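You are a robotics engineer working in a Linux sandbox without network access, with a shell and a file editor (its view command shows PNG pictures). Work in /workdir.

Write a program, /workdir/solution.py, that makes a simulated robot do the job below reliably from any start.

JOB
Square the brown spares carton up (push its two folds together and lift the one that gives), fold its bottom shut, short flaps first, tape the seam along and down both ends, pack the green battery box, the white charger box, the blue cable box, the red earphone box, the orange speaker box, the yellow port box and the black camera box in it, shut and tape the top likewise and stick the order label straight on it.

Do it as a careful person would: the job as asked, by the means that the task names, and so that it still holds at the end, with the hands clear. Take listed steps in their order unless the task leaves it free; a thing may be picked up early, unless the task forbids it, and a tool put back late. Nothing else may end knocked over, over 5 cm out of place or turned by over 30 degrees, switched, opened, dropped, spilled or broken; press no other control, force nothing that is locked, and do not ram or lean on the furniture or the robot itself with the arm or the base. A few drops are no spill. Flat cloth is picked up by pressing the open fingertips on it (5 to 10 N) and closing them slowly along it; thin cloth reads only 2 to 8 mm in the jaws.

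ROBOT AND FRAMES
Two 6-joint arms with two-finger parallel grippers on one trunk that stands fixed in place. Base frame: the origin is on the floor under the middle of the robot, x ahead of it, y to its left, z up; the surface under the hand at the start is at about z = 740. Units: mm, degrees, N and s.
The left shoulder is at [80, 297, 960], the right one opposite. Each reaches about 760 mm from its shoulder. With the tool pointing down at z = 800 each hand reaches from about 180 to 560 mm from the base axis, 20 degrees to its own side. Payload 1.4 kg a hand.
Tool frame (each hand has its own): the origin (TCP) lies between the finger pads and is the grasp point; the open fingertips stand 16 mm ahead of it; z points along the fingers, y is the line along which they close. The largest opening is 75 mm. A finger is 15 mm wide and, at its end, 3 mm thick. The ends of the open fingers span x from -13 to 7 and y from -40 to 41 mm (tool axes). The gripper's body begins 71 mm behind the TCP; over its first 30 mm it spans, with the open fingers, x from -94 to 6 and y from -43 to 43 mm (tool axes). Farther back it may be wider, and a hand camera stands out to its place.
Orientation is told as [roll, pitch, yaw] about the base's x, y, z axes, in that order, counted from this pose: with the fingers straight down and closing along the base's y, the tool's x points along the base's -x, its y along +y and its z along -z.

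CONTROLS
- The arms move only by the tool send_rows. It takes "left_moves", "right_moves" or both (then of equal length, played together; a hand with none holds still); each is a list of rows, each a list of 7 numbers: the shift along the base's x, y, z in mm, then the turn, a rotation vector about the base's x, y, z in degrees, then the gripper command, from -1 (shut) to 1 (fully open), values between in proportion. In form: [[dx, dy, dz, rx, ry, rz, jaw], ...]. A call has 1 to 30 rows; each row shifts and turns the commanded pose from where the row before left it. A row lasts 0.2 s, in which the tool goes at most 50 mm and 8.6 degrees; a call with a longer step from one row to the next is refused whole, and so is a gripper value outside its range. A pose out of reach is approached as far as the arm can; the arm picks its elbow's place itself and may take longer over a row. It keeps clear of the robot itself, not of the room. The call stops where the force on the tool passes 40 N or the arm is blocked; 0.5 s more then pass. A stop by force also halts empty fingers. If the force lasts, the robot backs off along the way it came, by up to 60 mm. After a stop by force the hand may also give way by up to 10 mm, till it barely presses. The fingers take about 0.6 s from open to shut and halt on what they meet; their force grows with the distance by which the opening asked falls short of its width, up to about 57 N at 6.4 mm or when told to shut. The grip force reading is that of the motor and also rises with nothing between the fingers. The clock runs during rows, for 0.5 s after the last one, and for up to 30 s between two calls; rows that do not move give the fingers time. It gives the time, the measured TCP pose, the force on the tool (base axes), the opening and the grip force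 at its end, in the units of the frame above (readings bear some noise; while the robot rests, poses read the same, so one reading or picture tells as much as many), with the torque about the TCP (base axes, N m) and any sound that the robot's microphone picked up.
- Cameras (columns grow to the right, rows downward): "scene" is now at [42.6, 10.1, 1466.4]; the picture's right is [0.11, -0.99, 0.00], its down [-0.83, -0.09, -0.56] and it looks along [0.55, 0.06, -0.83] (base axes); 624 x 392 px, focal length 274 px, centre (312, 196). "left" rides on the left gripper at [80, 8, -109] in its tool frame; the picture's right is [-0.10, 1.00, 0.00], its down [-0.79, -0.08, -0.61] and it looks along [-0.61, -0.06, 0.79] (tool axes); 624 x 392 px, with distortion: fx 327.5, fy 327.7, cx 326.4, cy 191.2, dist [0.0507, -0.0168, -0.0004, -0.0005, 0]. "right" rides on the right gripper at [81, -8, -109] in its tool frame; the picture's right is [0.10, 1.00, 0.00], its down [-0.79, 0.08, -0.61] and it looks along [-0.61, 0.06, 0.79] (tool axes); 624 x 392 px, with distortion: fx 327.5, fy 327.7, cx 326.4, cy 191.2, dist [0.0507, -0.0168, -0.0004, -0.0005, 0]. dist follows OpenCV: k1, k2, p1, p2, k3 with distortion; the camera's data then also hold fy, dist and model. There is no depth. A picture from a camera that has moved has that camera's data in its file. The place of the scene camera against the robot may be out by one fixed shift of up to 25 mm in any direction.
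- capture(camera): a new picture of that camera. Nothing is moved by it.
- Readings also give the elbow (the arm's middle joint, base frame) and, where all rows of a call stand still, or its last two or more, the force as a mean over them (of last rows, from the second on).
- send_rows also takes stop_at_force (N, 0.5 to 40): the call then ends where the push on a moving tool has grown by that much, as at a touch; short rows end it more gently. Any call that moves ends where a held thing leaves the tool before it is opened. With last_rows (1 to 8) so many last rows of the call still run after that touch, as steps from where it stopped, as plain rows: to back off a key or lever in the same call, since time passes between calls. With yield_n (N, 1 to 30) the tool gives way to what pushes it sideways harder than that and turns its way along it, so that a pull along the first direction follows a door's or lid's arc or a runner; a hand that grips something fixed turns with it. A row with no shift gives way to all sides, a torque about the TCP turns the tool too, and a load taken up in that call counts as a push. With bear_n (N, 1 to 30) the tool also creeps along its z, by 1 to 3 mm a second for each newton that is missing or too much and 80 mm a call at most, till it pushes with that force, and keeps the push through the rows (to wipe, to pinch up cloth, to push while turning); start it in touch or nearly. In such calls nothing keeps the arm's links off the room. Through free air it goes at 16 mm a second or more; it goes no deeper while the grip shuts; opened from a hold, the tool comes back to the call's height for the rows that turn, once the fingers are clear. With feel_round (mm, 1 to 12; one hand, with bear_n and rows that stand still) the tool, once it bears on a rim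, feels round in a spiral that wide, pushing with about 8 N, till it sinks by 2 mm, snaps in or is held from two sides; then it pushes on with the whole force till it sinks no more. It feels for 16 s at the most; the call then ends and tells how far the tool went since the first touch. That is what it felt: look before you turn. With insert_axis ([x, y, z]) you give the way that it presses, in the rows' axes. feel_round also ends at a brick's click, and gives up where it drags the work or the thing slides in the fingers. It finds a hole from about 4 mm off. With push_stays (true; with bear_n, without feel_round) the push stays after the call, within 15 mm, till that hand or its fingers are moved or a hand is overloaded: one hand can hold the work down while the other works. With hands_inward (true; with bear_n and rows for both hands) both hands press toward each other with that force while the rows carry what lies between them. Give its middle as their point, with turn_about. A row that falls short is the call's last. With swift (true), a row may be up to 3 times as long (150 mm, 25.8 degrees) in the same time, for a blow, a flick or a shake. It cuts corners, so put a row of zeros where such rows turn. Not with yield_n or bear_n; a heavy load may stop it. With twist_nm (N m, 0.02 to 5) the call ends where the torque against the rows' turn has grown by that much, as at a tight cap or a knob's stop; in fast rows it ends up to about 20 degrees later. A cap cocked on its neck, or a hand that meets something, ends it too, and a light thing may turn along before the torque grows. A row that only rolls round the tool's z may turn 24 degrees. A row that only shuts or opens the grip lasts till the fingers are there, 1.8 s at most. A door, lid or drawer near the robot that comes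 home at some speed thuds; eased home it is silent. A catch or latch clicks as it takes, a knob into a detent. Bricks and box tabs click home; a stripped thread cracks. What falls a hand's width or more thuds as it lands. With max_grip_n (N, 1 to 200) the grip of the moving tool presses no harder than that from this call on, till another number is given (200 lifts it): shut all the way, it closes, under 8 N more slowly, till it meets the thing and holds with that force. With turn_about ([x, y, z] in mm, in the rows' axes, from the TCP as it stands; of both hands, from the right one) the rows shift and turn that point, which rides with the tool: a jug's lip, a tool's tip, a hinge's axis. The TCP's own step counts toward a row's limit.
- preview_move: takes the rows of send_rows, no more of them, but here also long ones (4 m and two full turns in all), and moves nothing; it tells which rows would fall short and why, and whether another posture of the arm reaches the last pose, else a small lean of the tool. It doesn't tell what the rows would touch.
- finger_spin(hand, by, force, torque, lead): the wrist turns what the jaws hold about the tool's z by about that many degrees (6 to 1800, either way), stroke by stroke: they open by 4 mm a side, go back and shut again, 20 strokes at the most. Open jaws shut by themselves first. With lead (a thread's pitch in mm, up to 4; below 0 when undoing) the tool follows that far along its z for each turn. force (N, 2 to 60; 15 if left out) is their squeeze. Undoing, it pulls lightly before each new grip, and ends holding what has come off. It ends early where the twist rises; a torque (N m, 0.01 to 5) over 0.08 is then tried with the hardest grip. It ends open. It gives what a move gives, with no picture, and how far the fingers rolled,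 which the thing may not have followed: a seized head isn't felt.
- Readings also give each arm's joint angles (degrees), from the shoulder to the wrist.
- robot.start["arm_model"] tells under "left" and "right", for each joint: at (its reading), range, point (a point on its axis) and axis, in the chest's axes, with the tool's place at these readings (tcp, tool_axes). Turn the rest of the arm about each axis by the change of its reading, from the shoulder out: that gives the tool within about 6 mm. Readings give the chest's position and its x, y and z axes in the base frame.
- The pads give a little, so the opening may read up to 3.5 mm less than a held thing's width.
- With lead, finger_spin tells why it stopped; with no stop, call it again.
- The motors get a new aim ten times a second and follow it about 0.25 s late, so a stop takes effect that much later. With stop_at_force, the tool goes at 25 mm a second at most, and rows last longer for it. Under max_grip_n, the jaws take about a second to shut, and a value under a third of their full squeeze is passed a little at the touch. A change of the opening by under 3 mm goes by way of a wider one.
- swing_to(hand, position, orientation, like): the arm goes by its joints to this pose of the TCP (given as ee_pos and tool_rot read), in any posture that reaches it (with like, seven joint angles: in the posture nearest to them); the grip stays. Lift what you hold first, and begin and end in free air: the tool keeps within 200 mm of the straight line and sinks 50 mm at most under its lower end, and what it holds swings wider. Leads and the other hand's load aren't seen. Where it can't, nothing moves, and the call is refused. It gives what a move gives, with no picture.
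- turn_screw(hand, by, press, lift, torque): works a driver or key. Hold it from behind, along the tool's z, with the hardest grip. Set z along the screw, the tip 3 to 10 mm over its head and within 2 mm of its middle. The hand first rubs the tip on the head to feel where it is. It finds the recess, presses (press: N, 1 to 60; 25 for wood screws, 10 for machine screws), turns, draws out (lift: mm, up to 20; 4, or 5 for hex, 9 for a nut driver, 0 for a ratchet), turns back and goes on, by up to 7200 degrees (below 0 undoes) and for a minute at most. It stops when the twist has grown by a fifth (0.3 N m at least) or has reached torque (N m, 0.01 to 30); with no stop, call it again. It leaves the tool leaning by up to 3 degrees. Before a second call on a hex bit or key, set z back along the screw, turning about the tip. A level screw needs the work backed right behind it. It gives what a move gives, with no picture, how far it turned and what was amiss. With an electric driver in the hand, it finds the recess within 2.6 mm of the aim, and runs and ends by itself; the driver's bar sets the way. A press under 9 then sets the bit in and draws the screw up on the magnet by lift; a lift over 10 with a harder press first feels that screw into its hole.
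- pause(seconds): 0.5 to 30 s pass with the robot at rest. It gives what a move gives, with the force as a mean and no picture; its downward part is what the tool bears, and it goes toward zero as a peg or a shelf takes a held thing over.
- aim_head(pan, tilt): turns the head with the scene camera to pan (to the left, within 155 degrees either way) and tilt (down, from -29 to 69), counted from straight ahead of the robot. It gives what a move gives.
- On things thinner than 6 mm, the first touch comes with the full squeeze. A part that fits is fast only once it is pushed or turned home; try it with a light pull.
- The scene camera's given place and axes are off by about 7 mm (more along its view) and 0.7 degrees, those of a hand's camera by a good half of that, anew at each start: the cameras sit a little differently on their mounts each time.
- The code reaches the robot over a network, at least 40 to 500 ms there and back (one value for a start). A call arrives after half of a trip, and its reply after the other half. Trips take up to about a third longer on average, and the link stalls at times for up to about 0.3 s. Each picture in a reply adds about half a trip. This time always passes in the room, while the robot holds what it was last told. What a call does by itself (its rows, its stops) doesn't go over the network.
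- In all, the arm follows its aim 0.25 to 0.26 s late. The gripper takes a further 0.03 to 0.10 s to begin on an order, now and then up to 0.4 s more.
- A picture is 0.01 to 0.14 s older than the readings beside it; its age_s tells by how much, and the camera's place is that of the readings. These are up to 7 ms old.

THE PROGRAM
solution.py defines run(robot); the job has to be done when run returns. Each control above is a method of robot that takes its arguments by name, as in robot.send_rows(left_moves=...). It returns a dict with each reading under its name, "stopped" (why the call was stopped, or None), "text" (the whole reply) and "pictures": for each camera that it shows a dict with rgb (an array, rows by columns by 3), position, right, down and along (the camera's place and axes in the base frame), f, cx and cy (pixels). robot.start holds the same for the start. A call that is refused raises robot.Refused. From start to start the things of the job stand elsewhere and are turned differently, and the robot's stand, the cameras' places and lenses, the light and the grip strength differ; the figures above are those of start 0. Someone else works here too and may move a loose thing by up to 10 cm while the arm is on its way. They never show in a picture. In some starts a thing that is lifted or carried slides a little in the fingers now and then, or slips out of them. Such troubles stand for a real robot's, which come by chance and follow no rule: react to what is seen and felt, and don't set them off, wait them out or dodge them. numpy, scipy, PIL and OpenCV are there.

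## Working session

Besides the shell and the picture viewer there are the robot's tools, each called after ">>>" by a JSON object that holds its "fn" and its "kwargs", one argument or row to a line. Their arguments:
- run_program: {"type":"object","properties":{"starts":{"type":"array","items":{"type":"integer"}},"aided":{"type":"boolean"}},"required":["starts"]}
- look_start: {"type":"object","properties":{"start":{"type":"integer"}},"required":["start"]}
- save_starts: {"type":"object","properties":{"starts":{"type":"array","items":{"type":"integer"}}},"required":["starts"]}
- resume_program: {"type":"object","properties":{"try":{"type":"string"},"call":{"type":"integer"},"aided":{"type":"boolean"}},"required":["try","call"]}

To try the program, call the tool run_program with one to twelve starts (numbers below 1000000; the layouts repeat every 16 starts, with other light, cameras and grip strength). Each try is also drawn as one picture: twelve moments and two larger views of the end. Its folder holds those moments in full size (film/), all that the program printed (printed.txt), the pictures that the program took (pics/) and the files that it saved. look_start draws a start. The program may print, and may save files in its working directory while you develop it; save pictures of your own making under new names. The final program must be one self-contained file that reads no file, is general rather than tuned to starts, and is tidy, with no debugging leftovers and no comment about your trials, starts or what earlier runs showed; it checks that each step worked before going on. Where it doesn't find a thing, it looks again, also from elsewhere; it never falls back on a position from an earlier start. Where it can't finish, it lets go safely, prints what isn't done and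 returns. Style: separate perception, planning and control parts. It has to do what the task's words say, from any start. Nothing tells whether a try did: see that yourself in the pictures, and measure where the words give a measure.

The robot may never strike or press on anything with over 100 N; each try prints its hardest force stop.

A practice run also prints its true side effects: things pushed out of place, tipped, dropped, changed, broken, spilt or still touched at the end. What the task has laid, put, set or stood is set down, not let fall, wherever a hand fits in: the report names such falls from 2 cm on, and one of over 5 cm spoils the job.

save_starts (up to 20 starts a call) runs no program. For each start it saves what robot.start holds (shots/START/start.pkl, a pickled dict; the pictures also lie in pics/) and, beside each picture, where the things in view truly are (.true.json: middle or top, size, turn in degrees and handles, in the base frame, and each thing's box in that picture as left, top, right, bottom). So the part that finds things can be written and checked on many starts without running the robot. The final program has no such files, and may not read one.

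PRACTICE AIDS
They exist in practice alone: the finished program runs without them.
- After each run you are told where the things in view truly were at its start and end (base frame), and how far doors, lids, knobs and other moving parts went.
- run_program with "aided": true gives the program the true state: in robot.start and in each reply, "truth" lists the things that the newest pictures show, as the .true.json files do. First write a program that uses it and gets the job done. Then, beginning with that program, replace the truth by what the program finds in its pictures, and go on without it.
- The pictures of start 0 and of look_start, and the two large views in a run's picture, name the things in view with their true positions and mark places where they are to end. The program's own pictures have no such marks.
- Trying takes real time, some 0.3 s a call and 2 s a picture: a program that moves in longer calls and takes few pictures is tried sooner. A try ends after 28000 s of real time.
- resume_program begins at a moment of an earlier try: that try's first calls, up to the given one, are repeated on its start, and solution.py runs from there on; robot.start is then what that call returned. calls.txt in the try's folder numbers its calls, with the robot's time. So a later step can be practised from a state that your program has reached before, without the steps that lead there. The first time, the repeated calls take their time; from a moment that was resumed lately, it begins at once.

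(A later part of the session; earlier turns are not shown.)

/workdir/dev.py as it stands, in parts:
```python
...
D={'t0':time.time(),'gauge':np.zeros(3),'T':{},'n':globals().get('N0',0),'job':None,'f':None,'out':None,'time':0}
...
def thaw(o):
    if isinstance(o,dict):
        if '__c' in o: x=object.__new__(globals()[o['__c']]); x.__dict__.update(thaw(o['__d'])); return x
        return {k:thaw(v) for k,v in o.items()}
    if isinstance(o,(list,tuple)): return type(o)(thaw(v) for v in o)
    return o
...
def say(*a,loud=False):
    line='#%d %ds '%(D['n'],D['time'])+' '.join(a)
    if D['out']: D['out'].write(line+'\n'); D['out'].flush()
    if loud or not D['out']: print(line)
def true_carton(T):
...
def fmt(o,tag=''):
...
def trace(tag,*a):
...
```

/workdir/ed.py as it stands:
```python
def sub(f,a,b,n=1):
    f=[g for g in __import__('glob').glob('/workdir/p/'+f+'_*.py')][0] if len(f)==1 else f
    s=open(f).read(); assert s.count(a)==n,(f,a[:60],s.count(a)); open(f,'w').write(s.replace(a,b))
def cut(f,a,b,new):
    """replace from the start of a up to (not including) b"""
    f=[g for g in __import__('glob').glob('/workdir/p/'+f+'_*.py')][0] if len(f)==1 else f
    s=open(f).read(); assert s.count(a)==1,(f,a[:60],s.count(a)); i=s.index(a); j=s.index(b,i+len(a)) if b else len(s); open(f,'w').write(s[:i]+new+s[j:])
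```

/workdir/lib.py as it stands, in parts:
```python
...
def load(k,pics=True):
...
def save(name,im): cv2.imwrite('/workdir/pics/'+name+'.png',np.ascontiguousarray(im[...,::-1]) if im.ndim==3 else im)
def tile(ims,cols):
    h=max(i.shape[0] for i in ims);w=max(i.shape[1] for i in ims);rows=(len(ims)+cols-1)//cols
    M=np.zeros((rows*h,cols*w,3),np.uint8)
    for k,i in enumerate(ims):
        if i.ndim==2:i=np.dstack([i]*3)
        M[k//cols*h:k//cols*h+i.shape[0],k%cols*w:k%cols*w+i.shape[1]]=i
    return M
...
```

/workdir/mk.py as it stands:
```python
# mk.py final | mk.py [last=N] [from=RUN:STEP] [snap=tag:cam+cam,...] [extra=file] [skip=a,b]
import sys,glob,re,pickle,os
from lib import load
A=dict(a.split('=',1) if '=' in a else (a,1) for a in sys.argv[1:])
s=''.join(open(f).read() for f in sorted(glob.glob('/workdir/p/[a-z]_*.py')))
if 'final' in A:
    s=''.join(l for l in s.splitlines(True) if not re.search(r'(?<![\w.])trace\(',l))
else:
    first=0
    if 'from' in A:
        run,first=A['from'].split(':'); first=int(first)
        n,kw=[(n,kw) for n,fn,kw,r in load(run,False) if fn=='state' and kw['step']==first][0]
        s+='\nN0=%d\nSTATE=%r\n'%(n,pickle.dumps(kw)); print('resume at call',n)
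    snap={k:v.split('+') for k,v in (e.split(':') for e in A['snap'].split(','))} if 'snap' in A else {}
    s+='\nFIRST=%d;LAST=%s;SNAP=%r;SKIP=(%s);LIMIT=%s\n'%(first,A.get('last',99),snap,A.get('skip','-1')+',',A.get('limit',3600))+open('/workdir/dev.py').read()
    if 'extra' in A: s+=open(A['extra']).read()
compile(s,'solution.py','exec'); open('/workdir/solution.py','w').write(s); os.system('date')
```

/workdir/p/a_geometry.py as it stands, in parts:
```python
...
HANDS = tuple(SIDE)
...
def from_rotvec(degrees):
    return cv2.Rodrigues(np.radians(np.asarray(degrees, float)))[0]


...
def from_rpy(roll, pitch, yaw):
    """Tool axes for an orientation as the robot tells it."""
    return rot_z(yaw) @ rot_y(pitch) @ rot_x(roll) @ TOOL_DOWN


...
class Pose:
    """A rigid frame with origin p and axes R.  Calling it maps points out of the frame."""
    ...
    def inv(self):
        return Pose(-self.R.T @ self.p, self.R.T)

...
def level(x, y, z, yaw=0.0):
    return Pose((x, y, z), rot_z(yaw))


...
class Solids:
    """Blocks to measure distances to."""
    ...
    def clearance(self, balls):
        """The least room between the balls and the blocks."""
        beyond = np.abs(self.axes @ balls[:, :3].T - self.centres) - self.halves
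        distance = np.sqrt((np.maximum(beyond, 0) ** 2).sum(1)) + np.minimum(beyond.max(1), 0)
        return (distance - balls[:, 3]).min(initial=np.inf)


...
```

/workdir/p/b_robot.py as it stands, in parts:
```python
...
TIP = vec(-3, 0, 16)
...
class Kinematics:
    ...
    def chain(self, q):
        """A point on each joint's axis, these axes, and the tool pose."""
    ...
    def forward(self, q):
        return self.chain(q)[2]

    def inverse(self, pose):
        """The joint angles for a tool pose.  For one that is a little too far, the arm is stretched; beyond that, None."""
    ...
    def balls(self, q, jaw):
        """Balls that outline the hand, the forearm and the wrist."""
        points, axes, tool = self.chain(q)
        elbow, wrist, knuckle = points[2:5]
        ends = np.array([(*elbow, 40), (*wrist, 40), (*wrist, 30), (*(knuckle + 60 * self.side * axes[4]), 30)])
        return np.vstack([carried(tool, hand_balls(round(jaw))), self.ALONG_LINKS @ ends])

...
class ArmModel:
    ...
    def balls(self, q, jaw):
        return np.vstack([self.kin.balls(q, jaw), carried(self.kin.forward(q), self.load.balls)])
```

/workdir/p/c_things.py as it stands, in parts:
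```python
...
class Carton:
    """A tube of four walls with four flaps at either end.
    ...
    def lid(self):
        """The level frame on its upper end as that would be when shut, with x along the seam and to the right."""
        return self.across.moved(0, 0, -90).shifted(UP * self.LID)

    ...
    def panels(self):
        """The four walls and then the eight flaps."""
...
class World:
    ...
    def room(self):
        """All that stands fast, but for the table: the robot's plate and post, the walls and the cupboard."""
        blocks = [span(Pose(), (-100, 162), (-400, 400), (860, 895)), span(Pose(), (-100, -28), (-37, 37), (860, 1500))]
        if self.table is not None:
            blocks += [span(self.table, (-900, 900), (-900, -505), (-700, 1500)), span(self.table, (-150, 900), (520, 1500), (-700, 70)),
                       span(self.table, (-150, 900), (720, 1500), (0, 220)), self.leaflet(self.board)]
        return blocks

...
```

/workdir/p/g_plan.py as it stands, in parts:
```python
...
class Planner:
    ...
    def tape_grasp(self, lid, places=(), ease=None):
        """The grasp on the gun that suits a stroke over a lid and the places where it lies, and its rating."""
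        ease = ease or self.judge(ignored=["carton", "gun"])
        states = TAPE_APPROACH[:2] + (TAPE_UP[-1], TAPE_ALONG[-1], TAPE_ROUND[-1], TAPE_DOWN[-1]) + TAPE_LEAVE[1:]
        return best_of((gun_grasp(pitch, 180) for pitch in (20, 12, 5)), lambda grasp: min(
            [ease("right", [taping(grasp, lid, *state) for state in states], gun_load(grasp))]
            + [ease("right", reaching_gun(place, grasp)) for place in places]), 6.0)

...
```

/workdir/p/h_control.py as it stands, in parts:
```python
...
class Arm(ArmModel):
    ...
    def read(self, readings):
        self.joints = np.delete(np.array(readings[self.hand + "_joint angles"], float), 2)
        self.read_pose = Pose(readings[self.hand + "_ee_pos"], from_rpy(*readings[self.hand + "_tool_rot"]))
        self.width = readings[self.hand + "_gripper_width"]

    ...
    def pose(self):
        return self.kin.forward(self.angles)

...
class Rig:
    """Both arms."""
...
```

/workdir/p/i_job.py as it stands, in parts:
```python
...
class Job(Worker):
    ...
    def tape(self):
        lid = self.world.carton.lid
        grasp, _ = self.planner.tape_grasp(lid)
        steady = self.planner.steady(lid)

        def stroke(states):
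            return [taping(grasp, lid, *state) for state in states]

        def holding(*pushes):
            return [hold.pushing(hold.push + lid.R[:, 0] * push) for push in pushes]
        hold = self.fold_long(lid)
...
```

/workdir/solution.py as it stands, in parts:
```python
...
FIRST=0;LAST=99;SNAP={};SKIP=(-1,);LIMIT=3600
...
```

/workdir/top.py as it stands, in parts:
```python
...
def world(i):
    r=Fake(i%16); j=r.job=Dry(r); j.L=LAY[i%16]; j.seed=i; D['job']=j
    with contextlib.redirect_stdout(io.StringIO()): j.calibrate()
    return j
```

>>> {"fn": "run_program", "kwargs": {
  "starts": [10,15],
  "aided": true
}}

```text
start 10: the program ran to its end; ended at 332 s after 161 calls; force stops 0; side effects: none; picture: runs/037_start10/film.png
truly, at the start (base frame, mm): brown spares carton middle [435.0, 95.0, 742.0], turned -90.0 degrees; green battery box middle [506.0, 274.0, 749.0], turned 47.0 degrees; brown spares carton inside top [390.0, 95.0, 828.0], turned -90.0 degrees; white charger box middle [635.0, 372.0, 757.0], turned 108.0 degrees; blue cable box middle [637.0, 126.0, 752.0], turned 145.0 degrees; red earphone box middle [317.0, 343.0, 754.0], turned -175.0 degrees; orange speaker box middle [418.0, 407.0, 753.0], turned 38.0 degrees; yellow port box middle [334.0, -258.0, 750.0], turned -87.0 degrees; black camera box middle [650.0, 221.0, 751.0], turned -41.0 degrees; order label middle [671.0, -288.0, 815.0], turned -132.0 degrees; brown spares carton back bottom flap middle [341.0, -75.0, 752.0], turned to 0.0 degrees (shut 90.0, open 0.0); brown spares carton front bottom flap middle [341.0, 95.0, 742.0], turned to 0.0 degrees (shut 90.0, open 0.0); brown spares carton back wall middle [435.0, -75.0,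 752.0], turned to 178.0 degrees (shut 90.0, open 0.0); brown spares carton left bottom flap middle [345.0, 130.0, 749.0], turned to 0.0 degrees (shut 90.0, open 0.0); brown spares carton left wall middle [435.0, 130.0, 749.0], turned to 2.0 degrees (shut 90.0, open 0.0); brown spares carton back top flap middle [529.0, -75.0, 752.0], turned to 0.0 degrees (shut 90.0, open 0.0)
truly, at the end (base frame, mm): brown spares carton middle [420.0, -65.0, 876.0], turned -25.0 degrees; green battery box middle [506.0, 274.0, 749.0], turned 47.0 degrees; white charger box middle [635.0, 372.0, 757.0], turned 108.0 degrees; blue cable box middle [637.0, 126.0, 752.0], turned 145.0 degrees; red earphone box middle [317.0, 343.0, 754.0], turned -175.0 degrees; orange speaker box middle [418.0, 407.0, 753.0], turned 38.0 degrees; yellow port box middle [499.0, -442.0, 750.0], turned -109.0 degrees; black camera box middle [650.0, 221.0, 751.0], turned -41.0 degrees; order label middle [671.0, -288.0, 815.0], turned -132.0 degrees; brown spares carton left bottom flap middle [386.0, 46.0, 924.0], turned to 89.2 degrees (shut 90.0, open 0.0); brown spares carton back bottom flap middle [479.0, 61.0, 953.0], turned to 53.1 degrees (shut 90.0, open 0.0); brown spares carton front bottom flap middle [435.0, -34.0, 953.0], turned to 53.1 degrees (shut 90.0, open 0.0); brown spares carton left wall middle [346.0, 65.0, 876.0], turned to 89.8 degrees (shut 90.0, open 0.0); red tape gun middle [389.0, -362.0, 769.0], turned 92.0 degrees; brown spares carton right bottom flap middle [528.0, -19.0, 923.0], turned to 90.4 degrees (shut 90.0, open 0.0); brown spares carton front top flap middle [420.0, -66.0, 783.0], turned to -0.8 degrees (shut 90.0, open 0.0)
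truly, parts that move: brown spares carton back bottom flap turns from 90 (shut) to 0 (open) degrees: 0 at the start, 0 to 90.3 on the way, 53.1 at the end; brown spares carton front bottom flap turns from 90 (shut) to 0 (open) degrees: 0 at the start, -0.7 to 90.3 on the way, 53.1 at the end; brown spares carton back wall turns from 90 (shut) to 0 (open) degrees: 178 at the start, 45 to 178 on the way, 91.6 at the end; brown spares carton left bottom flap turns from 90 (shut) to 0 (open) degrees: 0 at the start, 0 to 147.2 on the way, 89.2 at the end; brown spares carton left wall turns from 90 (shut) to 0 (open) degrees: 2 at the start, 2 to 135 on the way, 89.8 at the end; brown spares carton back top flap turns from 90 (shut) to 0 (open) degrees: 0 at the start, -1.5 to 0 on the way, -1.2 at the end; brown spares carton left top flap turns from 90 (shut) to 0 (open) degrees: 0 at the start, 0 to 0 on the way, -0 at the end; brown spares carton front top flap turns from 90 (shut) to 0 (open) degrees: 0 at the start, -1 to 4.8 on the way, -0.8 at the end
#117 260s !! the right forearm leant on something, up to 12 N
#120 262s !! the right forearm leant on something, up to 35 N | stopped in row 5 (right hand): the arm was blocked (forearm on something outside); the commanded pose is now the measured one
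#120 262s failed stopped in row 5 (right hand): the arm was blocked (forearm on something outside); the commanded pose is now the measured one
#122 265s !! the right forearm leant on something, up to 7 N
#139 291s failed the long flaps do not go down
#157 319s failed the long flaps do not go down
Stopped, as the long flaps do not go down. Not done: shut and tape the bottom; stand the carton upright; pack the green box; pack the blue box; pack the yellow box; pack the red box; pack the white box; pack the black box; pack the orange box; fold the short flaps of the top; turn the top's seam to the gun; lay the tape gun ready; shut and tape the top; stick the label on; put the tape gun back.
#161 332s end real 235 cpu 5

start 15: the program ran to its end; ended at 438 s after 205 calls; force stops 2, the hardest at 40 N; side effects: none; picture: runs/037_start15/film.png
truly, at the start (base frame, mm): brown spares carton middle [442.0, 14.0, 742.0], turned -76.0 degrees; green battery box middle [480.0, 229.0, 749.0], turned -152.0 degrees; brown spares carton inside top [398.0, 3.0, 828.0], turned -76.0 degrees; white charger box middle [363.0, 198.0, 757.0], turned -40.0 degrees; blue cable box middle [599.0, 231.0, 752.0], turned -86.0 degrees; red earphone box middle [333.0, 285.0, 754.0], turned -99.0 degrees; orange speaker box middle [536.0, 362.0, 753.0], turned -75.0 degrees; yellow port box middle [345.0, -327.0, 750.0], turned -100.0 degrees; black camera box middle [421.0, 325.0, 751.0], turned 45.0 degrees; order label middle [748.0, -350.0, 815.0], turned -127.0 degrees; brown spares carton front bottom flap middle [351.0, -9.0, 742.0], turned to 0.0 degrees (shut 90.0, open 0.0); brown spares carton left bottom flap middle [346.0, 26.0, 749.0],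 turned to 0.0 degrees (shut 90.0, open 0.0); brown spares carton back bottom flap middle [393.0, -174.0, 752.0], turned to 0.0 degrees (shut 90.0, open 0.0); brown spares carton left wall middle [433.0, 48.0, 749.0], turned to 2.0 degrees (shut 90.0, open 0.0); brown spares carton back wall middle [484.0, -151.0, 752.0], turned to 178.0 degrees (shut 90.0, open 0.0); brown spares carton left top flap middle [520.0, 70.0, 749.0], turned to 0.0 degrees (shut 90.0, open 0.0)
truly, at the end (base frame, mm): brown spares carton middle [433.0, -108.0, 876.0], turned -19.0 degrees; green battery box middle [479.0, 248.0, 749.0], turned -162.0 degrees; brown spares carton inside top [460.0, -26.0, 921.0], turned -19.0 degrees; white charger box middle [339.0, 393.0, 757.0], turned -72.0 degrees; blue cable box middle [599.0, 231.0, 752.0], turned -86.0 degrees; red earphone box middle [333.0, 285.0, 754.0], turned -99.0 degrees; orange speaker box middle [536.0, 362.0, 753.0], turned -75.0 degrees; yellow port box middle [345.0, -327.0, 750.0], turned -100.0 degrees; black camera box middle [421.0, 325.0, 751.0], turned 45.0 degrees; order label middle [748.0, -350.0, 815.0], turned -127.0 degrees; brown spares carton front bottom flap middle [433.0, -107.0, 970.0], turned to 1.4 degrees (shut 90.0, open 0.0); brown spares carton back bottom flap middle [487.0, 56.0, 970.0], turned to 1.4 degrees (shut 90.0, open 0.0); brown spares carton left bottom flap middle [384.0, 0.0, 934.0], turned to 75.5 degrees (shut 90.0, open 0.0); brown spares carton left wall middle [345.0, 13.0, 876.0], turned to 90.1 degrees (shut 90.0, open 0.0); red tape gun middle [466.0, -367.0, 769.0], turned 92.0 degrees; brown spares carton right bottom flap middle [549.0, -56.0, 955.0], turned to 41.0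 degrees (shut 90.0, open 0.0)
truly, parts that move: brown spares carton front bottom flap turns from 90 (shut) to 0 (open) degrees: 0 at the start, -13 to 4.2 on the way, 1.4 at the end; brown spares carton left bottom flap turns from 90 (shut) to 0 (open) degrees: 0 at the start, 0 to 126.4 on the way, 75.5 at the end; brown spares carton back bottom flap turns from 90 (shut) to 0 (open) degrees: 0 at the start, -6.7 to 4.2 on the way, 1.4 at the end; brown spares carton left wall turns from 90 (shut) to 0 (open) degrees: 2 at the start, 2 to 135 on the way, 90.1 at the end; brown spares carton back wall turns from 90 (shut) to 0 (open) degrees: 178 at the start, 45 to 178 on the way, 89.8 at the end; brown spares carton left top flap turns from 90 (shut) to 0 (open) degrees: 0 at the start, -1.3 to 0.6 on the way, -1.3 at the end; brown spares carton front top flap turns from 90 (shut) to 0 (open) degrees: 0 at the start, -5.9 to 0 on the way, -5.7 at the end; brown spares carton back top flap turns from 90 (shut) to 0 (open) degrees: 0 at the start, 0 to 0 on the way, 0 at the end
#88 214s failed the carton is not to be seen as it should be
#98 228s failed the carton has moved
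#115 266s failed the short flaps do not stay down
#163 364s !! stopped in row 2 (right hand): the force on the tool passed its limit at 40 N (the readings are from after the stop); the commanded pose is now the measured one
#163 364s failed stopped in row 2 (right hand): the force on the tool passed its limit at 40 N (the readings are from after the stop); the commanded pose is now the measured one
#183 395s failed the long flaps do not go down
#199 423s !! stopped in row 2 (right hand): the force on the tool passed its limit at 40 N (the readings are from after the stop); the commanded pose is now the measured one
#199 423s failed stopped in row 2 (right hand): the force on the tool passed its limit at 40 N (the readings are from after the stop); the commanded pose is now the measured one
Stopped, as stopped in row 2 (right hand): the force on the tool passed its limit at 40 N (the readings are from after the stop); the commanded pose is now the measured one. Not done: shut and tape the bottom; stand the carton upright; pack the green box; pack the blue box; pack the yellow box; pack the red box; pack the white box; pack the black box; pack the orange box; fold the short flaps of the top; turn the top's seam to the gun; lay the tape gun ready; shut and tape the top; stick the label on; put the tape gun back.
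#205 438s end real 299 cpu 7
```

```bash
cd /workdir; cat > t.sh <<'EOF'
#!/bin/bash
# t.sh RUN START FROM TO [exclude regex]
awk -v a=$3 -v b=$4 '{n=substr($1,2)+0; if(n>=a&&n<=b)print}' runs/$(printf %03d $1)_start$2/trace.txt | grep -Ev "choose|${5:-XXX}" | sed -E 's/^(#[0-9]+) [0-9]+s/\1/; s/\(real.*//; s/F\[ */F[/g; s/  +/ /g' | cut -c1-${W:-220}
EOF
chmod +x t.sh; ./t.sh 37 10 29 132; echo; ./t.sh 37 15 29 116 'squeezed|box'
```

```text
#29 calibration (6 6) 0.93 gauge[-6,1,0] table[569,-33,740] [-0.2 -0.3 0.5 1. 1.1 1.8][0,-2,1] [-0.6 -0.2 0.6 1.7 0.6 -2.2][4,8,0]
#29 == 1 find the things 
#32 gun 1 0.82 0.96 [444,-301,769]/6(e1,6,0/1)
#33 label 0.61 0.59 [661,-287,815]/-42(e-4,1,0/0)
#34 boxes (0.88 gre500,273(e0,-1,0/1)) (0.78 whi629,371(e1,-1,0/3)) (0.76 blu629,124(e-2,-2,0/0)) (0.90 red312,342(e2,-1,0/0)) (0.74 ora412,405(e1,-2,0/1)) (0.87 yel328,-256(e0,1,0/-3)) (0.78 bla643,218(e-1,-3,0/1))
#34 work [435,20,740] -23 10
#34 parking [380,-361,769] 92 4
#34 == 2 clear the place of work 
#34 shifting yel328,-256(e0,1,0/-3)
#36 box (0.93 yel327,-256(e-1,1,0/1))
#38 took R(miss[-1,-4,-1] F[-0.1 0.7 1.1] w41.4) 42
#42 put R(miss[-2,-6,5] F[0.3 1. -1.5] w41.4)
#46 box (0.95 yel492,-442(e-1,-1,0/1))
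#46 == 3 square the carton up 
#46 squaring (-10) (-32 24) [-25,0,0] 13
#48 carton 1 0.88 0.95 [430,11,746] h-89 Z[1,0,0] a1 f[0,0,0,0] TRUE e[1,0,-1] r[0,0,0] a2 
#50 down L(miss[-3,5,2] F[0.7 -1.8 -4.5] w0.0) R(miss[-4,1,-1] F[0.9 0.2 -1.4] w48.4)
#51 squeezed L(miss[-3,9,1] F[0.9 -8.5 -4.8] w0.0) R(miss[-4,-11,-2] F[3.6 9.8 -7.3] w48.9)
#52 squeezed L(miss[-3,14,-2] F[0.8 -26.3 -1.9] w0.0) R(miss[-1,6,0] F[-2.7 21.1 3.9] w49.8)
#53 squeezed L(miss[-3,8,1] F[1.5 -7.3 -3.9] w0.0) R(miss[3,14,8] F[-0.1 2.5 -2.7] w49.1)
#54 squeezed L(miss[0,6,-8] F[0. -5.2 1.6] w0.0) R(miss[6,16,16] F[1.8 3.7 -6. ] w49.6)
#55 squeezed L(miss[-7,-1,-5] F[-0.3 -0.6 3.4] w0.0) R(miss[0,12,6] F[0.3 1.2 -2.6] w48.8)
#57 overbent R(miss[-2,2,5] F[1.1 0.5 -5.9] w48.5)
#63 carton 3 0.81 0.61 [427,17,828] h-87 Z[1,0,0] a93 f[0,0,0,0] TRUE e[-2,-1,0] r[0,0,-1] a93 
#63 == 4 stand the carton bottom up 
#65 carton 1 0.81 0.85 [430,18,828] h-87 Z[1,0,0] a93 f[0,0,0,0] TRUE e[0,0,0] r[0,0,0] a93 
#66 pinched L(miss[2,-1,1] F[-2.6 -4.8 2. ] w0.2) R(miss[2,0,0] F[-1. 6.6 0.8] w0.0)
#67 carried L(miss[0,-3,4] F[-0.3 -6.4 0.3] w0.2) R(miss[-1,1,3] F[-0.4 6.9 0.1] w0.0)
#72 carton 3 0.79 0.74 [430,19,876] h-89 Z[0,0,-1] a88 f[1,0,0,3] TRUE e[-1,0,-1] r[0,0,0] a88 
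#72 == 5 fold the short flaps of the bottom 
#74 carton 1 0.81 0.94 [432,19,876] h-90 Z[0,0,-1] a88 f[1,0,0,1] TRUE e[0,0,-1] r[0,0,-1] a88 
#75 overbent L(miss[-2,0,1] F[0.6 2.2 -2.5] w0.1) R(miss[-3,-1,0] F[0.3 -2.5 -1.9] w0.0)
#81 carton 3 0.82 0.68 [434,19,876] h-89 Z[0,0,-1] a88 f[90,90,0,2] TRUE e[0,0,-1] r[0,0,0] a88 lb89 rb91
#81 == 6 turn the bottom's seam to the gun 
#84 flap L(miss[-2,-2,-1] F[0.2 0.6 0.3] w2.8)
#91 carton 3 0.77 0.53 [429,24,876] h-23 Z[0,0,-1] a87 f[90,90,0,1] TRUE e[1,0,-1] r[0,0,0] a87 lb89
#91 == 7 lay the tape gun ready 
#94 gun 2 0.70 0.80 [444,-303,769]/6(e1,4,0/1)
#96 took R(miss[-4,-2,9] F[0.4 0.2 -4.8] w21.7) 24
#100 put R(miss[1,-4,11] F[1. -0.5 -5.6] w21.7)
#104 gun 1 0.67 0.94 [377,-356,769]/93(e-6,6,0/1)
#104 == 8 shut and tape the bottom 
#106 carton 1 0.76 0.70 [428,23,876] h-23 Z[0,0,-1] a87 f[90,90,0,0] TRUE e[0,-1,-1] r[0,0,0] a87 lb89 rb90
#108 long 8 L(miss[0,1,-2] F[-1.8 -3.6 -0.4] w0.1) R(miss[-1,-2,-2] F[2. 5. -1.9] w0.0)
#109 long 20 L(miss[3,9,-1] F[-1.5 -5.8 -2.6] w0.1) R(miss[-2,-4,-2] F[2.6 6.4 -3.6] w0.0)
#110 long 35 L(miss[4,7,0] F[-2.5 -5.2 -3.1] w0.1) R(miss[-1,-2,-4] F[2.9 6.6 -5.2] w0.0)
#111 long 50 L(miss[5,6,2] F[-2.2 -5.3 -5.7] w0.1) R(miss[-1,-3,0] F[2.9 6.5 -7.3] w0.0)
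#112 long 65 L(miss[3,2,-6] F[-3.7 -1. -4.2] w0.1) R(miss[1,1,0] F[1.5 3.4 -7.6] w0.0)
#113 long 80 L(miss[3,0,-6] F[-2.1 0.6 -4.4] w0.1) R(miss[1,1,0] F[0.5 1.4 -7.9] w0.0)
#114 long 90 L(miss[8,-4,5] F[-1.2 1.2 -5.8] w0.1) R(miss[1,2,1] F[-0.1 -0.3 -7.1] w0.0)
#116 held L(miss[2,-7,6] F[1.5 -0. -14.1] w38.0)
#117 !! the right forearm leant on something, up to 12 N
#119 gun 2 0.81 0.73 [375,-360,769]/92(e-8,2,0/1)
#120 !! the right forearm leant on something, up to 35 N | stopped in row 5 (right hand): the arm was blocked (forearm on something outside); the commanded pose is now the measured one
#120 failed stopped in row 5 (right hand): the arm was blocked (forearm on something outside); the commanded pose is now the measured one
#122 !! the right forearm leant on something, up to 7 N
#128 carton 3 0.81 0.53 [444,2,876] h-22 Z[0,0,-1] a87 f[90,90,90,90] TRUE e[-1,0,-1] r[0,0,0] a87 bb53 fb53 lb90 rb90
#129 gun 1 0.67 0.92 [377,-356,769]/93(e-6,6,0/1)
#131 carton 1 0.82 0.70 [444,2,876] h-22 Z[0,0,-1] a87 f[90,90,90,90] TRUE e[-1,0,-1] r[0,0,0] a87 bb53 fb53 lb90 rb90

#29 calibration (6 6) 0.94 gauge[-4,-2,0] table[574,-86,740] [ 0.9 0.1 -0.3 -0.2 4.2 1.4][-6,-8,0] [-0.3 0.2 0. 2.1 1.9 0.6][6,7,0]
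#29 == 1 find the things 
#32 gun 1 0.80 0.92 [448,-353,769]/5(e3,7,0/1)
#33 label 0.72 0.64 [739,-350,815]/-37(e-6,3,0/-1)
#34 work [435,-20,740] -23 10
#34 parking [460,-368,769] 92 9
#34 == 2 clear the place of work 
#34 shifting whi362,193(e3,-2,0/-1)
#38 took L(miss[-1,1,-2] F[-0.2 0.1 2. ] w45.6) 46
#42 put L(miss[-3,4,1] F[0.4 -0.9 -0.3] w45.6)
#46 == 3 square the carton up 
#49 slid L(miss[-6,1,-6] F[-0.2 2.1 -2.1] w0.0)
#54 carton 3 0.90 0.68 [446,-37,743] h-75 Z[1,0,0] a0 f[0,0,0,0] TRUE e[-2,1,-4] r[0,0,0] a2 
#57 slid L(miss[-4,1,-5] F[-0.5 2.1 -1.6] w0.3)
#62 carton 3 0.93 0.79 [443,-25,743] h-76 Z[1,0,0] a0 f[0,0,0,0] TRUE e[0,0,-4] r[0,0,0] a2 
#62 squaring (-10) (-20 18) [0,0,0] 8
#64 carton 1 0.89 1.02 [443,-26,747] h-76 Z[1,0,0] a2 f[0,0,0,0] TRUE e[0,-1,0] r[0,0,0] a2 
#66 down L(miss[-6,4,1] F[1. -1.3 -3.7] w0.0) R(miss[0,0,3] F[0.3 0.2 -1. ] w47.8)
#73 overbent R(miss[-5,4,1] F[0.6 -0.6 -5.1] w48.2)
#79 carton 3 0.84 0.67 [435,-19,828] h-77 Z[1,0,0] a92 f[0,0,0,0] TRUE e[-3,-1,0] r[0,0,0] a93 
#79 == 4 stand the carton bottom up 
#81 carton 1 0.83 0.82 [437,-19,828] h-77 Z[1,0,0] a92 f[0,0,0,0] TRUE e[-1,-1,0] r[0,0,0] a93 
#82 pinched L(miss[1,-2,1] F[-1.2 -5.1 2.2] w0.1) R(miss[-3,2,-2] F[-3.2 5. 1.1] w0.2)
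#83 carried L(miss[-2,-5,5] F[0.1 -6. 0.1] w0.1) R(miss[2,4,2] F[-1.4 5.6 1. ] w0.2)
#88 carton 3 0.71 0.13 [499,-24,828] h-103 Z[1,0,0] a90 f[0,0,0,0] TRUE e[48,-3,-48] r[7,-91,-28] a62 
#88 carton 3 0.46 0.11 [488,-139,828] h-54 Z[1,1,0] a91 f[0,0,0,0] TRUE e[37,-118,-48] r[43,-79,10] a62 
#88 carton 3 0.59 0.17 [476,9,828] h-76 Z[1,0,0] a90 f[0,0,0,0] TRUE e[25,31,-48] r[28,-86,-7] a62 
#88 failed the carton is not to be seen as it should be
#95 carton 3 0.65 0.39 [444,-10,876] h-70 Z[0,0,-1] a74 f[6,0,4,1] TRUE e[-7,12,-1] r[0,0,-3] a62 
#96 gun 1 0.80 0.90 [448,-353,769]/5(e3,7,0/1)
#96 == 5 fold the short flaps of the bottom 
#98 carton 1 0.74 0.94 [452,-23,876] h-67 Z[0,0,-1] a62 f[1,0,0,1] TRUE e[1,-1,-1] r[0,0,0] a62 
#98 failed the carton has moved
#105 carton 3 0.77 0.75 [448,-20,876] h-68 Z[0,0,-1] a63 f[3,-1,0,1] TRUE e[-3,1,-1] r[0,0,-1] a62 
#106 gun 1 0.80 0.91 [448,-353,769]/5(e3,7,0/1)
#108 carton 1 0.80 0.92 [451,-23,876] h-67 Z[0,0,-1] a62 f[1,0,0,1] TRUE e[0,-2,-1] r[0,0,0] a62 
#109 overbent L(miss[28,59,42] F[1. -7.7 -13.8] w0.0) R(miss[26,-29,47] F[6. 5.9 -17.3] w0.0)
#115 carton 3 0.73 0.50 [457,-16,876] h-60 Z[0,0,-1] a78 f[11,4,-1,-1] TRUE e[-2,1,-1] r[0,0,0] a79 fb-3 lb25 rb14
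#115 failed the short flaps do not stay down
```

```bash
cd /workdir; cat v.py | head -30; grep pinching runs/037_start1*/trace.txt; python3 - <<'EOF'
exec(open('plib.py').read())
ims=[]
for run,ns in (('37_15',(77,86,87)),('37_10',(118,119,125))):
    for n,fn,kw,r in load(run):
        if fn=='capture' and n in ns:
            for c,p in r['pictures'].items(): ims.append((255*(p['rgb']/255.)**.75).astype(np.uint8))
save('o',tile(ims,3))
EOF
```

```text
# usage: v.py run cols scale items...   item: callno | callno:crop(x0,y0,x1,y1) | all | scene | hands ; scene pictures are cropped by default
import sys; from lib import *
C=caps(load(sys.argv[1])); cols=int(sys.argv[2]); sc=float(sys.argv[3]); ims=[]; scrop=(130,40,530,300)
for it in sys.argv[4:]:
    if it.startswith('c='): scrop=tuple(map(int,it[2:].split(','))); continue
    k,*cr=it.split(':')
    if '-' in k: a,b=map(int,k.split('-')); sel=[c for c in C if a<=c[0]<=b]
    else: sel=[c for c in C if c[0]>0 and (k=='all' or c[1]==k or (k=='hands' and c[1]!='scene')) or str(c[0])==k]
    for n,c,cam,r in sel:
        im=cam.rgb; box=tuple(map(int,cr[0].split(','))) if cr else scrop if c=='scene' else None
        if box: im=im[box[1]:box[3],box[0]:box[2]]
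        f=sc*min(624/im.shape[1],392/im.shape[0]); im=cv2.resize(im,None,fx=f,fy=f,interpolation=cv2.INTER_CUBIC if f>1 else cv2.INTER_AREA)
        im=(255*(im/255.)**0.75).astype(np.uint8)
        cv2.putText(im,f'{n} {c}',(3,14),0,0.5,(255,255,0),1); ims.append(im)
save('o',tile(ims,cols)); print([(c[0],c[1][0]) for c in C] if not ims else len(ims))
runs/037_start10/trace.txt:#63 146s choose left pinching (37 -70 10) 17
runs/037_start10/trace.txt:#63 146s choose right pinching (37 -70 10) 21
runs/037_start15/trace.txt:#79 191s choose left pinching (37 -70 10) 10
runs/037_start15/trace.txt:#79 191s choose right pinching (37 -75 10) 22
```

View /workdir/pics/o.png

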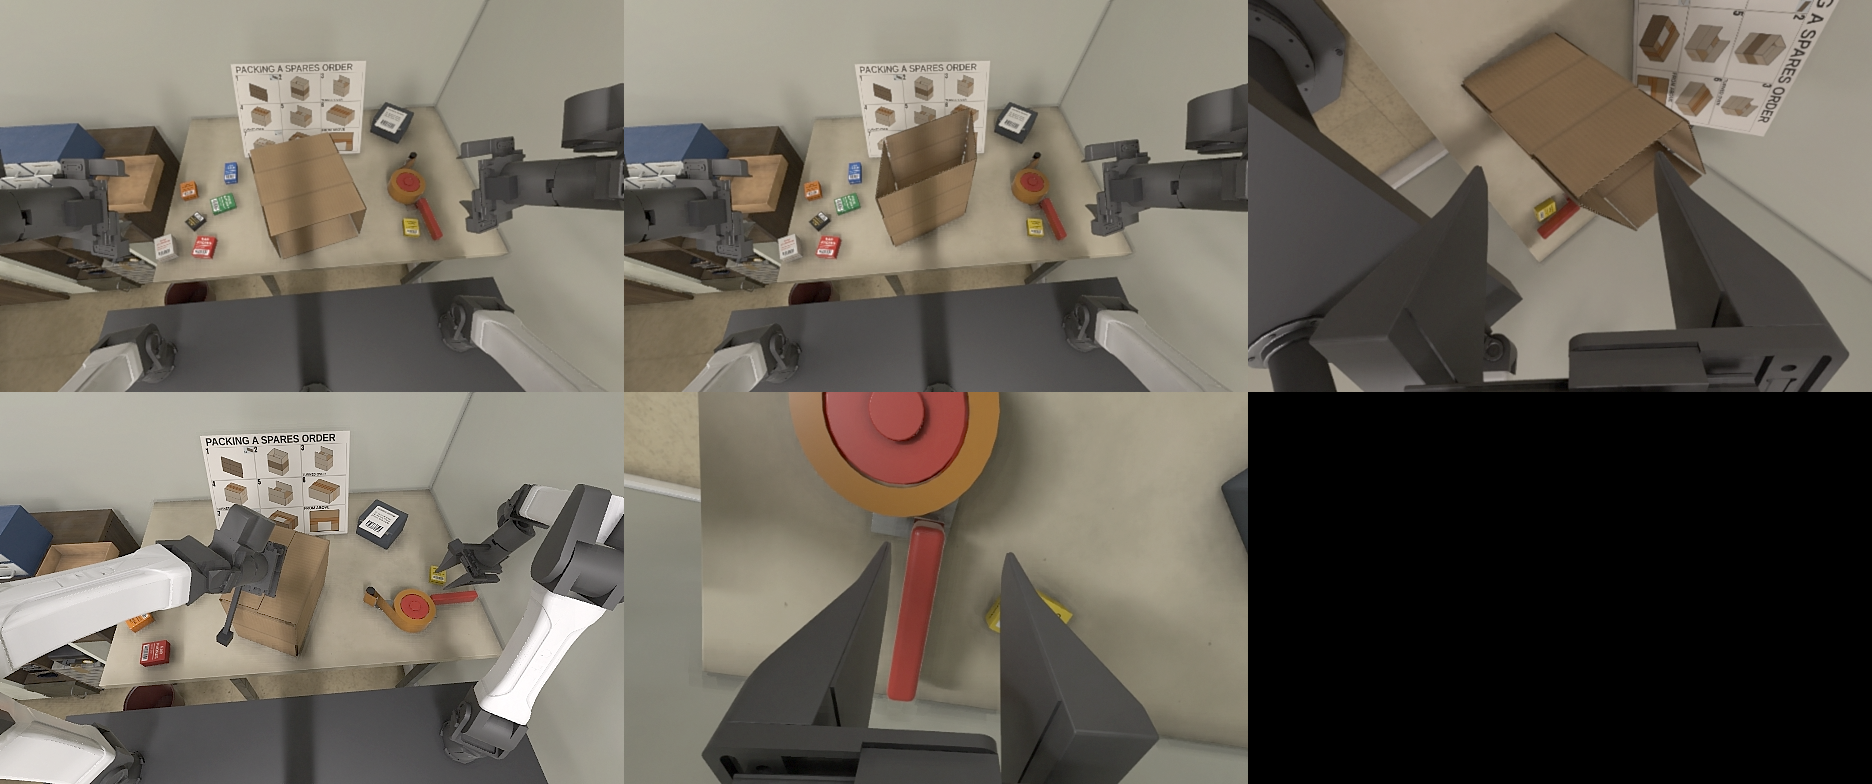

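```bash
cd /workdir; sed -n 82,87p runs/037_start15/calls.txt | cut -c1-100; ls runs/037_start15/film; python3 - <<'EOF'
exec(open('plib.py').read()); FIRST=LAST=0;exec(open('dev.py').read())
L=load('37_10',False); job=[thaw(kw['job']) for n,fn,kw,r in L if fn=='state'][-1]; A=job.rig.arms['right']
for n,fn,kw,r in L:
    if fn=='send_rows' and n in (117,120,122):
        q=np.delete(r['right_joint angles'],2); P,ax,T=A.kin.chain(q); print(n,q,P[2:5],T.p,Solids(job.world.room()).clearance(A.kin.balls(q,48)))
print(job.world.table.p,job.world.table.yaw)
L=load('37_15',False); job=[thaw(kw['job']) for n,fn,kw,r in L if fn=='state'][4]
C=Carton(level(435,-20,876,90)); S=Solids(C.panels()); prev=None
for n,fn,kw,r in L:
    if fn=='send_rows' and n in (83,84,85):
        for h in HANDS:
            A=job.rig.arms[h]; T=Pose(prev[h+'_ee_pos'],from_rpy(*prev[h+'_tool_rot'])); o=[]
            for row in kw[h+'_moves']:
                T=Pose(T.p+row[:3],from_rotvec(row[3:6])@T.R); q=A.nominal.inverse(T); o.append('%s %d'%(fmt(A.kin.forward(q)(TIP)),S.clearance(A.kin.balls(q,(row[6]+1)*37.5))))
            print(n,h,*(o[::4] if n==83 else o[:9]))
    if fn=='send_rows': prev=r
EOF
```

```text
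82 201.5 s send_rows
83 207.6 s send_rows
84 209.8 s send_rows
85 214.9 s send_rows
86 215.1 s capture
87 215.5 s capture
00_0s.png
01_51s.png
02_75s.png
03_115s.png
04_155s.png
05_225s.png
06_267s.png
07_325s.png
08_352s.png
09_380s.png
10_409s.png
11_438s.png
117 [-28.3  36.5  87.5  64.   73.7  54.9] [[ 218.1 -376.8 1173. ]
 [ 424.7 -490.8 1083.9]
 [ 413.4 -484.5 1011. ]] [ 405.3 -390.2  867.4] -5.83873891816927
120 [-27.9  37.9  89.5  60.3  74.4  54.9] [[ 223.2 -378.1 1169.1]
 [ 425.6 -488.  1066.2]
 [ 414.5 -482.   993.2]] [ 405.4 -389.6  848.4] -2.9698259805973066
122 [-27.7  33.9  81.7  72.1  74.5  55. ] [[ 210.3 -370.5 1179.8]
 [ 427.4 -487.3 1126.2]
 [ 416.3 -481.3 1053.3]] [ 406.8 -389.2  908.3] -2.126355120625192
[568.6 -32.8 740. ] -0.36134472176819304
83 left [410,98,854] -1 [395,106,907] 0 [384,113,926] 6 [378,117,921] 11 [374,114,920] 7 [392,110,907] 3 [430,109,892] 2
83 right [458,-136,848] -1 [444,-133,906] -1 [424,-132,931] -1 [409,-134,935] -1 [400,-144,936] -1 [413,-144,926] -1 [451,-142,911] -1
84 left [456,121,869] 14 [456,134,864] 27 [454,143,864] 36 [454,151,863] 45 [454,160,862] 53 [455,169,861] 62
84 right [458,-161,867] 14 [458,-174,862] 28 [458,-184,861] 37 [458,-193,860] 46 [457,-203,858] 56 [457,-211,858] 64
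85 left [451,149,899] 13 [447,159,916] 22 [441,170,936] 33 [434,181,954] 44 [426,192,971] 55 [417,202,987] 66 [408,212,1003] 78 [398,221,1016] 91 [387,230,1029] 103
85 right [446,-188,897] 11 [442,-195,913] 18 [435,-203,933] 26 [428,-211,951] 34 [420,-219,968] 42 [411,-227,984] 50 [402,-234,999] 59 [392,-241,1013] 69 [381,-247,1026] 80
```

```bash
cd /workdir; cat > xs.py <<'EOF'
Rig.ROWS=6
_take=Rig.take
def take(self,reply):
    _take(self,reply); self.robot.capture(camera='scene'); t=true_carton(D['T'])
    if t: say('   snap %s h%d Z%s a%d %s'%(fmt(t.pose.p+D['gauge']),t.lid.yaw,fmt(t.pose.R[:,2]*57),t.corner,t.named),*[fmt(t.pose.inv()(a.pose(TIP)-D['gauge'])) for a in self.arms.values()])
    return reply
Rig.take=take
EOF
python3 - <<'EOF'
from ed import *
sub('i','self.planner.tape_grasp(lid)','self.planner.tape_grasp(lid, [self.world.gun])')
EOF
python3 mk.py from=37_15:4 last=4 extra=xs.py
```

```text
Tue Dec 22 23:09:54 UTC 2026
resume at call 79
```

>>> {"fn": "resume_program", "kwargs": {
  "try": "037_start15",
  "call": 79,
  "aided": true
}}

```text
start 15: the program ran to its end; ended at 230 s after 36 calls; force stops 0; side effects: none; picture: runs/038_start15/film.png
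truly, at the start (base frame, mm): brown spares carton middle [442.0, 14.0, 742.0], turned -76.0 degrees; green battery box middle [480.0, 229.0, 749.0], turned -152.0 degrees; brown spares carton inside top [398.0, 3.0, 828.0], turned -76.0 degrees; white charger box middle [363.0, 198.0, 757.0], turned -40.0 degrees; blue cable box middle [599.0, 231.0, 752.0], turned -86.0 degrees; red earphone box middle [333.0, 285.0, 754.0], turned -99.0 degrees; orange speaker box middle [536.0, 362.0, 753.0], turned -75.0 degrees; yellow port box middle [345.0, -327.0, 750.0], turned -100.0 degrees; black camera box middle [421.0, 325.0, 751.0], turned 45.0 degrees; order label middle [748.0, -350.0, 815.0], turned -127.0 degrees; brown spares carton front bottom flap middle [351.0, -9.0, 742.0], turned to 0.0 degrees (shut 90.0, open 0.0); brown spares carton left bottom flap middle [346.0, 26.0, 749.0], turned to 0.0 degrees (shut 90.0, open 0.0); brown spares carton back bottom flap middle [393.0, -174.0, 752.0], turned to 0.0 degrees (shut 90.0, open 0.0); brown spares carton left wall middle [433.0, 48.0, 749.0], turned to 2.0 degrees (shut 90.0, open 0.0); brown spares carton back wall middle [484.0, -151.0, 752.0], turned to 178.0 degrees (shut 90.0, open 0.0); brown spares carton left top flap middle [520.0, 70.0, 749.0], turned to 0.0 degrees (shut 90.0, open 0.0)
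truly, at the end (base frame, mm): brown spares carton middle [351.0, -15.0, 876.0], turned -87.0 degrees; green battery box middle [479.0, 248.0, 749.0], turned -162.0 degrees; brown spares carton inside top [438.0, -10.0, 921.0], turned -87.0 degrees; white charger box middle [339.0, 393.0, 757.0], turned -72.0 degrees; blue cable box middle [599.0, 231.0, 752.0], turned -86.0 degrees; red earphone box middle [333.0, 285.0, 754.0], turned -99.0 degrees; orange speaker box middle [536.0, 362.0, 753.0], turned -75.0 degrees; yellow port box middle [345.0, -327.0, 750.0], turned -100.0 degrees; black camera box middle [421.0, 325.0, 751.0], turned 45.0 degrees; order label middle [748.0, -350.0, 815.0], turned -127.0 degrees; brown spares carton right bottom flap middle [445.0, -140.0, 966.0], turned to -0.0 degrees (shut 90.0, open 0.0); brown spares carton left bottom flap middle [431.0, 103.0, 966.0], turned to -0.0 degrees (shut 90.0, open 0.0); brown spares carton front bottom flap middle [351.0, -15.0, 970.0], turned to 0.3 degrees (shut 90.0, open 0.0); brown spares carton right wall middle [445.0, -140.0, 876.0], turned to 83.8 degrees (shut 90.0, open 0.0); brown spares carton left wall middle [431.0, 103.0, 876.0], turned to 83.8 degrees (shut 90.0, open 0.0); brown spares carton right top flap middle [445.0, -140.0, 787.0], turned to -0.0 degrees (shut 90.0, open 0.0)
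truly, parts that move: brown spares carton front bottom flap turns from 90 (shut) to 0 (open) degrees: 0 at the start, 0 to 0.3 on the way, 0.3 at the end; brown spares carton left bottom flap turns from 90 (shut) to 0 (open) degrees: 0 at the start, 0 to 0 on the way, -0 at the end; brown spares carton back bottom flap turns from 90 (shut) to 0 (open) degrees: 0 at the start, 0 to 0 on the way, 0 at the end; brown spares carton left wall turns from 90 (shut) to 0 (open) degrees: 2 at the start, 2 to 135 on the way, 83.8 at the end; brown spares carton back wall turns from 90 (shut) to 0 (open) degrees: 178 at the start, 45 to 178 on the way, 94.2 at the end; brown spares carton left top flap turns from 90 (shut) to 0 (open) degrees: 0 at the start, 0 to 0 on the way, -0 at the end; brown spares carton front top flap turns from 90 (shut) to 0 (open) degrees: 0 at the start, 0 to 0 on the way, 0 at the end; brown spares carton back top flap turns from 90 (shut) to 0 (open) degrees: 0 at the start, 0 to 0 on the way, 0 at the end
#115 228s end real 31 cpu 1
```

```bash
cd /workdir; ls runs | tail -2; cut -c1-150 runs/038*/trace.txt | head -40
```

```text
037_start15
038_start15
#79 192s == 4 stand the carton bottom up (real 0 cpu 0)
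#79 192s choose left pinching (37 -70 10) 10
#79 192s choose right pinching (37 -75 10) 22
#81 194s    snap [438,-18,828] h-77 Z[56,13,0] a93  [296,137,-48] [-228,163,-145]
#83 197s    snap [438,-18,828] h-77 Z[56,13,0] a93  [241,41,25] [-223,85,-34]
#85 199s    snap [438,-18,828] h-77 Z[56,13,0] a93  [183,5,20] [-185,33,5]
#87 202s    snap [438,-18,828] h-77 Z[56,13,0] a93  [163,16,-3] [-159,19,-6]
#88 202s carton 1 0.83 0.81 [437,-19,828] h-77 Z[1,0,0] a92 f[0,0,0,0] TRUE e[-1,-1,0] r[0,0,0] a93 
#90 204s    snap [439,-20,829] h-77 Z[56,13,0] a91  [127,22,0] [-124,16,-4]
#92 206s    snap [438,-19,829] h-77 Z[56,12,0] a90  [124,22,-1] [-123,17,-4]
#92 206s pinched L(miss[3,-2,3] F[-1.8 -4.8  2.1] w0.0) R(miss[-2,1,-3] F[-3.2  5.2  1.5] w0.0)
#94 208s    snap [403,-14,871] h-81 Z[53,8,-19] a90  [118,113,16] [-120,89,15]
#96 211s    snap [375,-12,895] h-85 Z[45,3,-35] a90  [117,76,15] [-120,68,11]
#98 213s    snap [359,-18,900] h-88 Z[36,1,-44] a88  [118,51,14] [-120,49,7]
#100 215s    snap [405,-20,894] h-88 Z[20,0,-54] a86  [120,34,4] [-122,31,6]
#102 217s    snap [433,-21,878] h-86 Z[1,0,-57] a83  [120,27,-2] [-123,16,1]
#102 217s carried L(miss[-2,-5,6] F[ 0.1 -6.3 -0.3] w0.0) R(miss[2,3,2] F[-0.8  6.3  0.4] w0.0)
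#104 219s    snap [434,-21,876] h-86 Z[0,0,-57] a83  [159,32,-3] [-161,12,-1]
#106 221s    snap [434,-21,876] h-86 Z[0,0,-57] a83  [209,-3,-111] [-192,-33,-108]
#108 224s    snap [434,-21,876] h-86 Z[0,0,-57] a83  [274,-66,-181] [-230,-105,-178]
#110 226s    snap [434,-21,876] h-86 Z[0,0,-57] a83  [309,-127,-215] [-248,-169,-212]
#112 228s    snap [434,-21,876] h-86 Z[0,0,-57] a83  [310,-130,-215] [-249,-172,-212]
#115 228s carton 3 0.83 0.76 [431,-20,876] h-86 Z[0,0,-1] a83 f[2,0,-1,1] TRUE e[-3,1,-1] r[0,0,0] a83 
#115 228s end real 31 cpu 1
```

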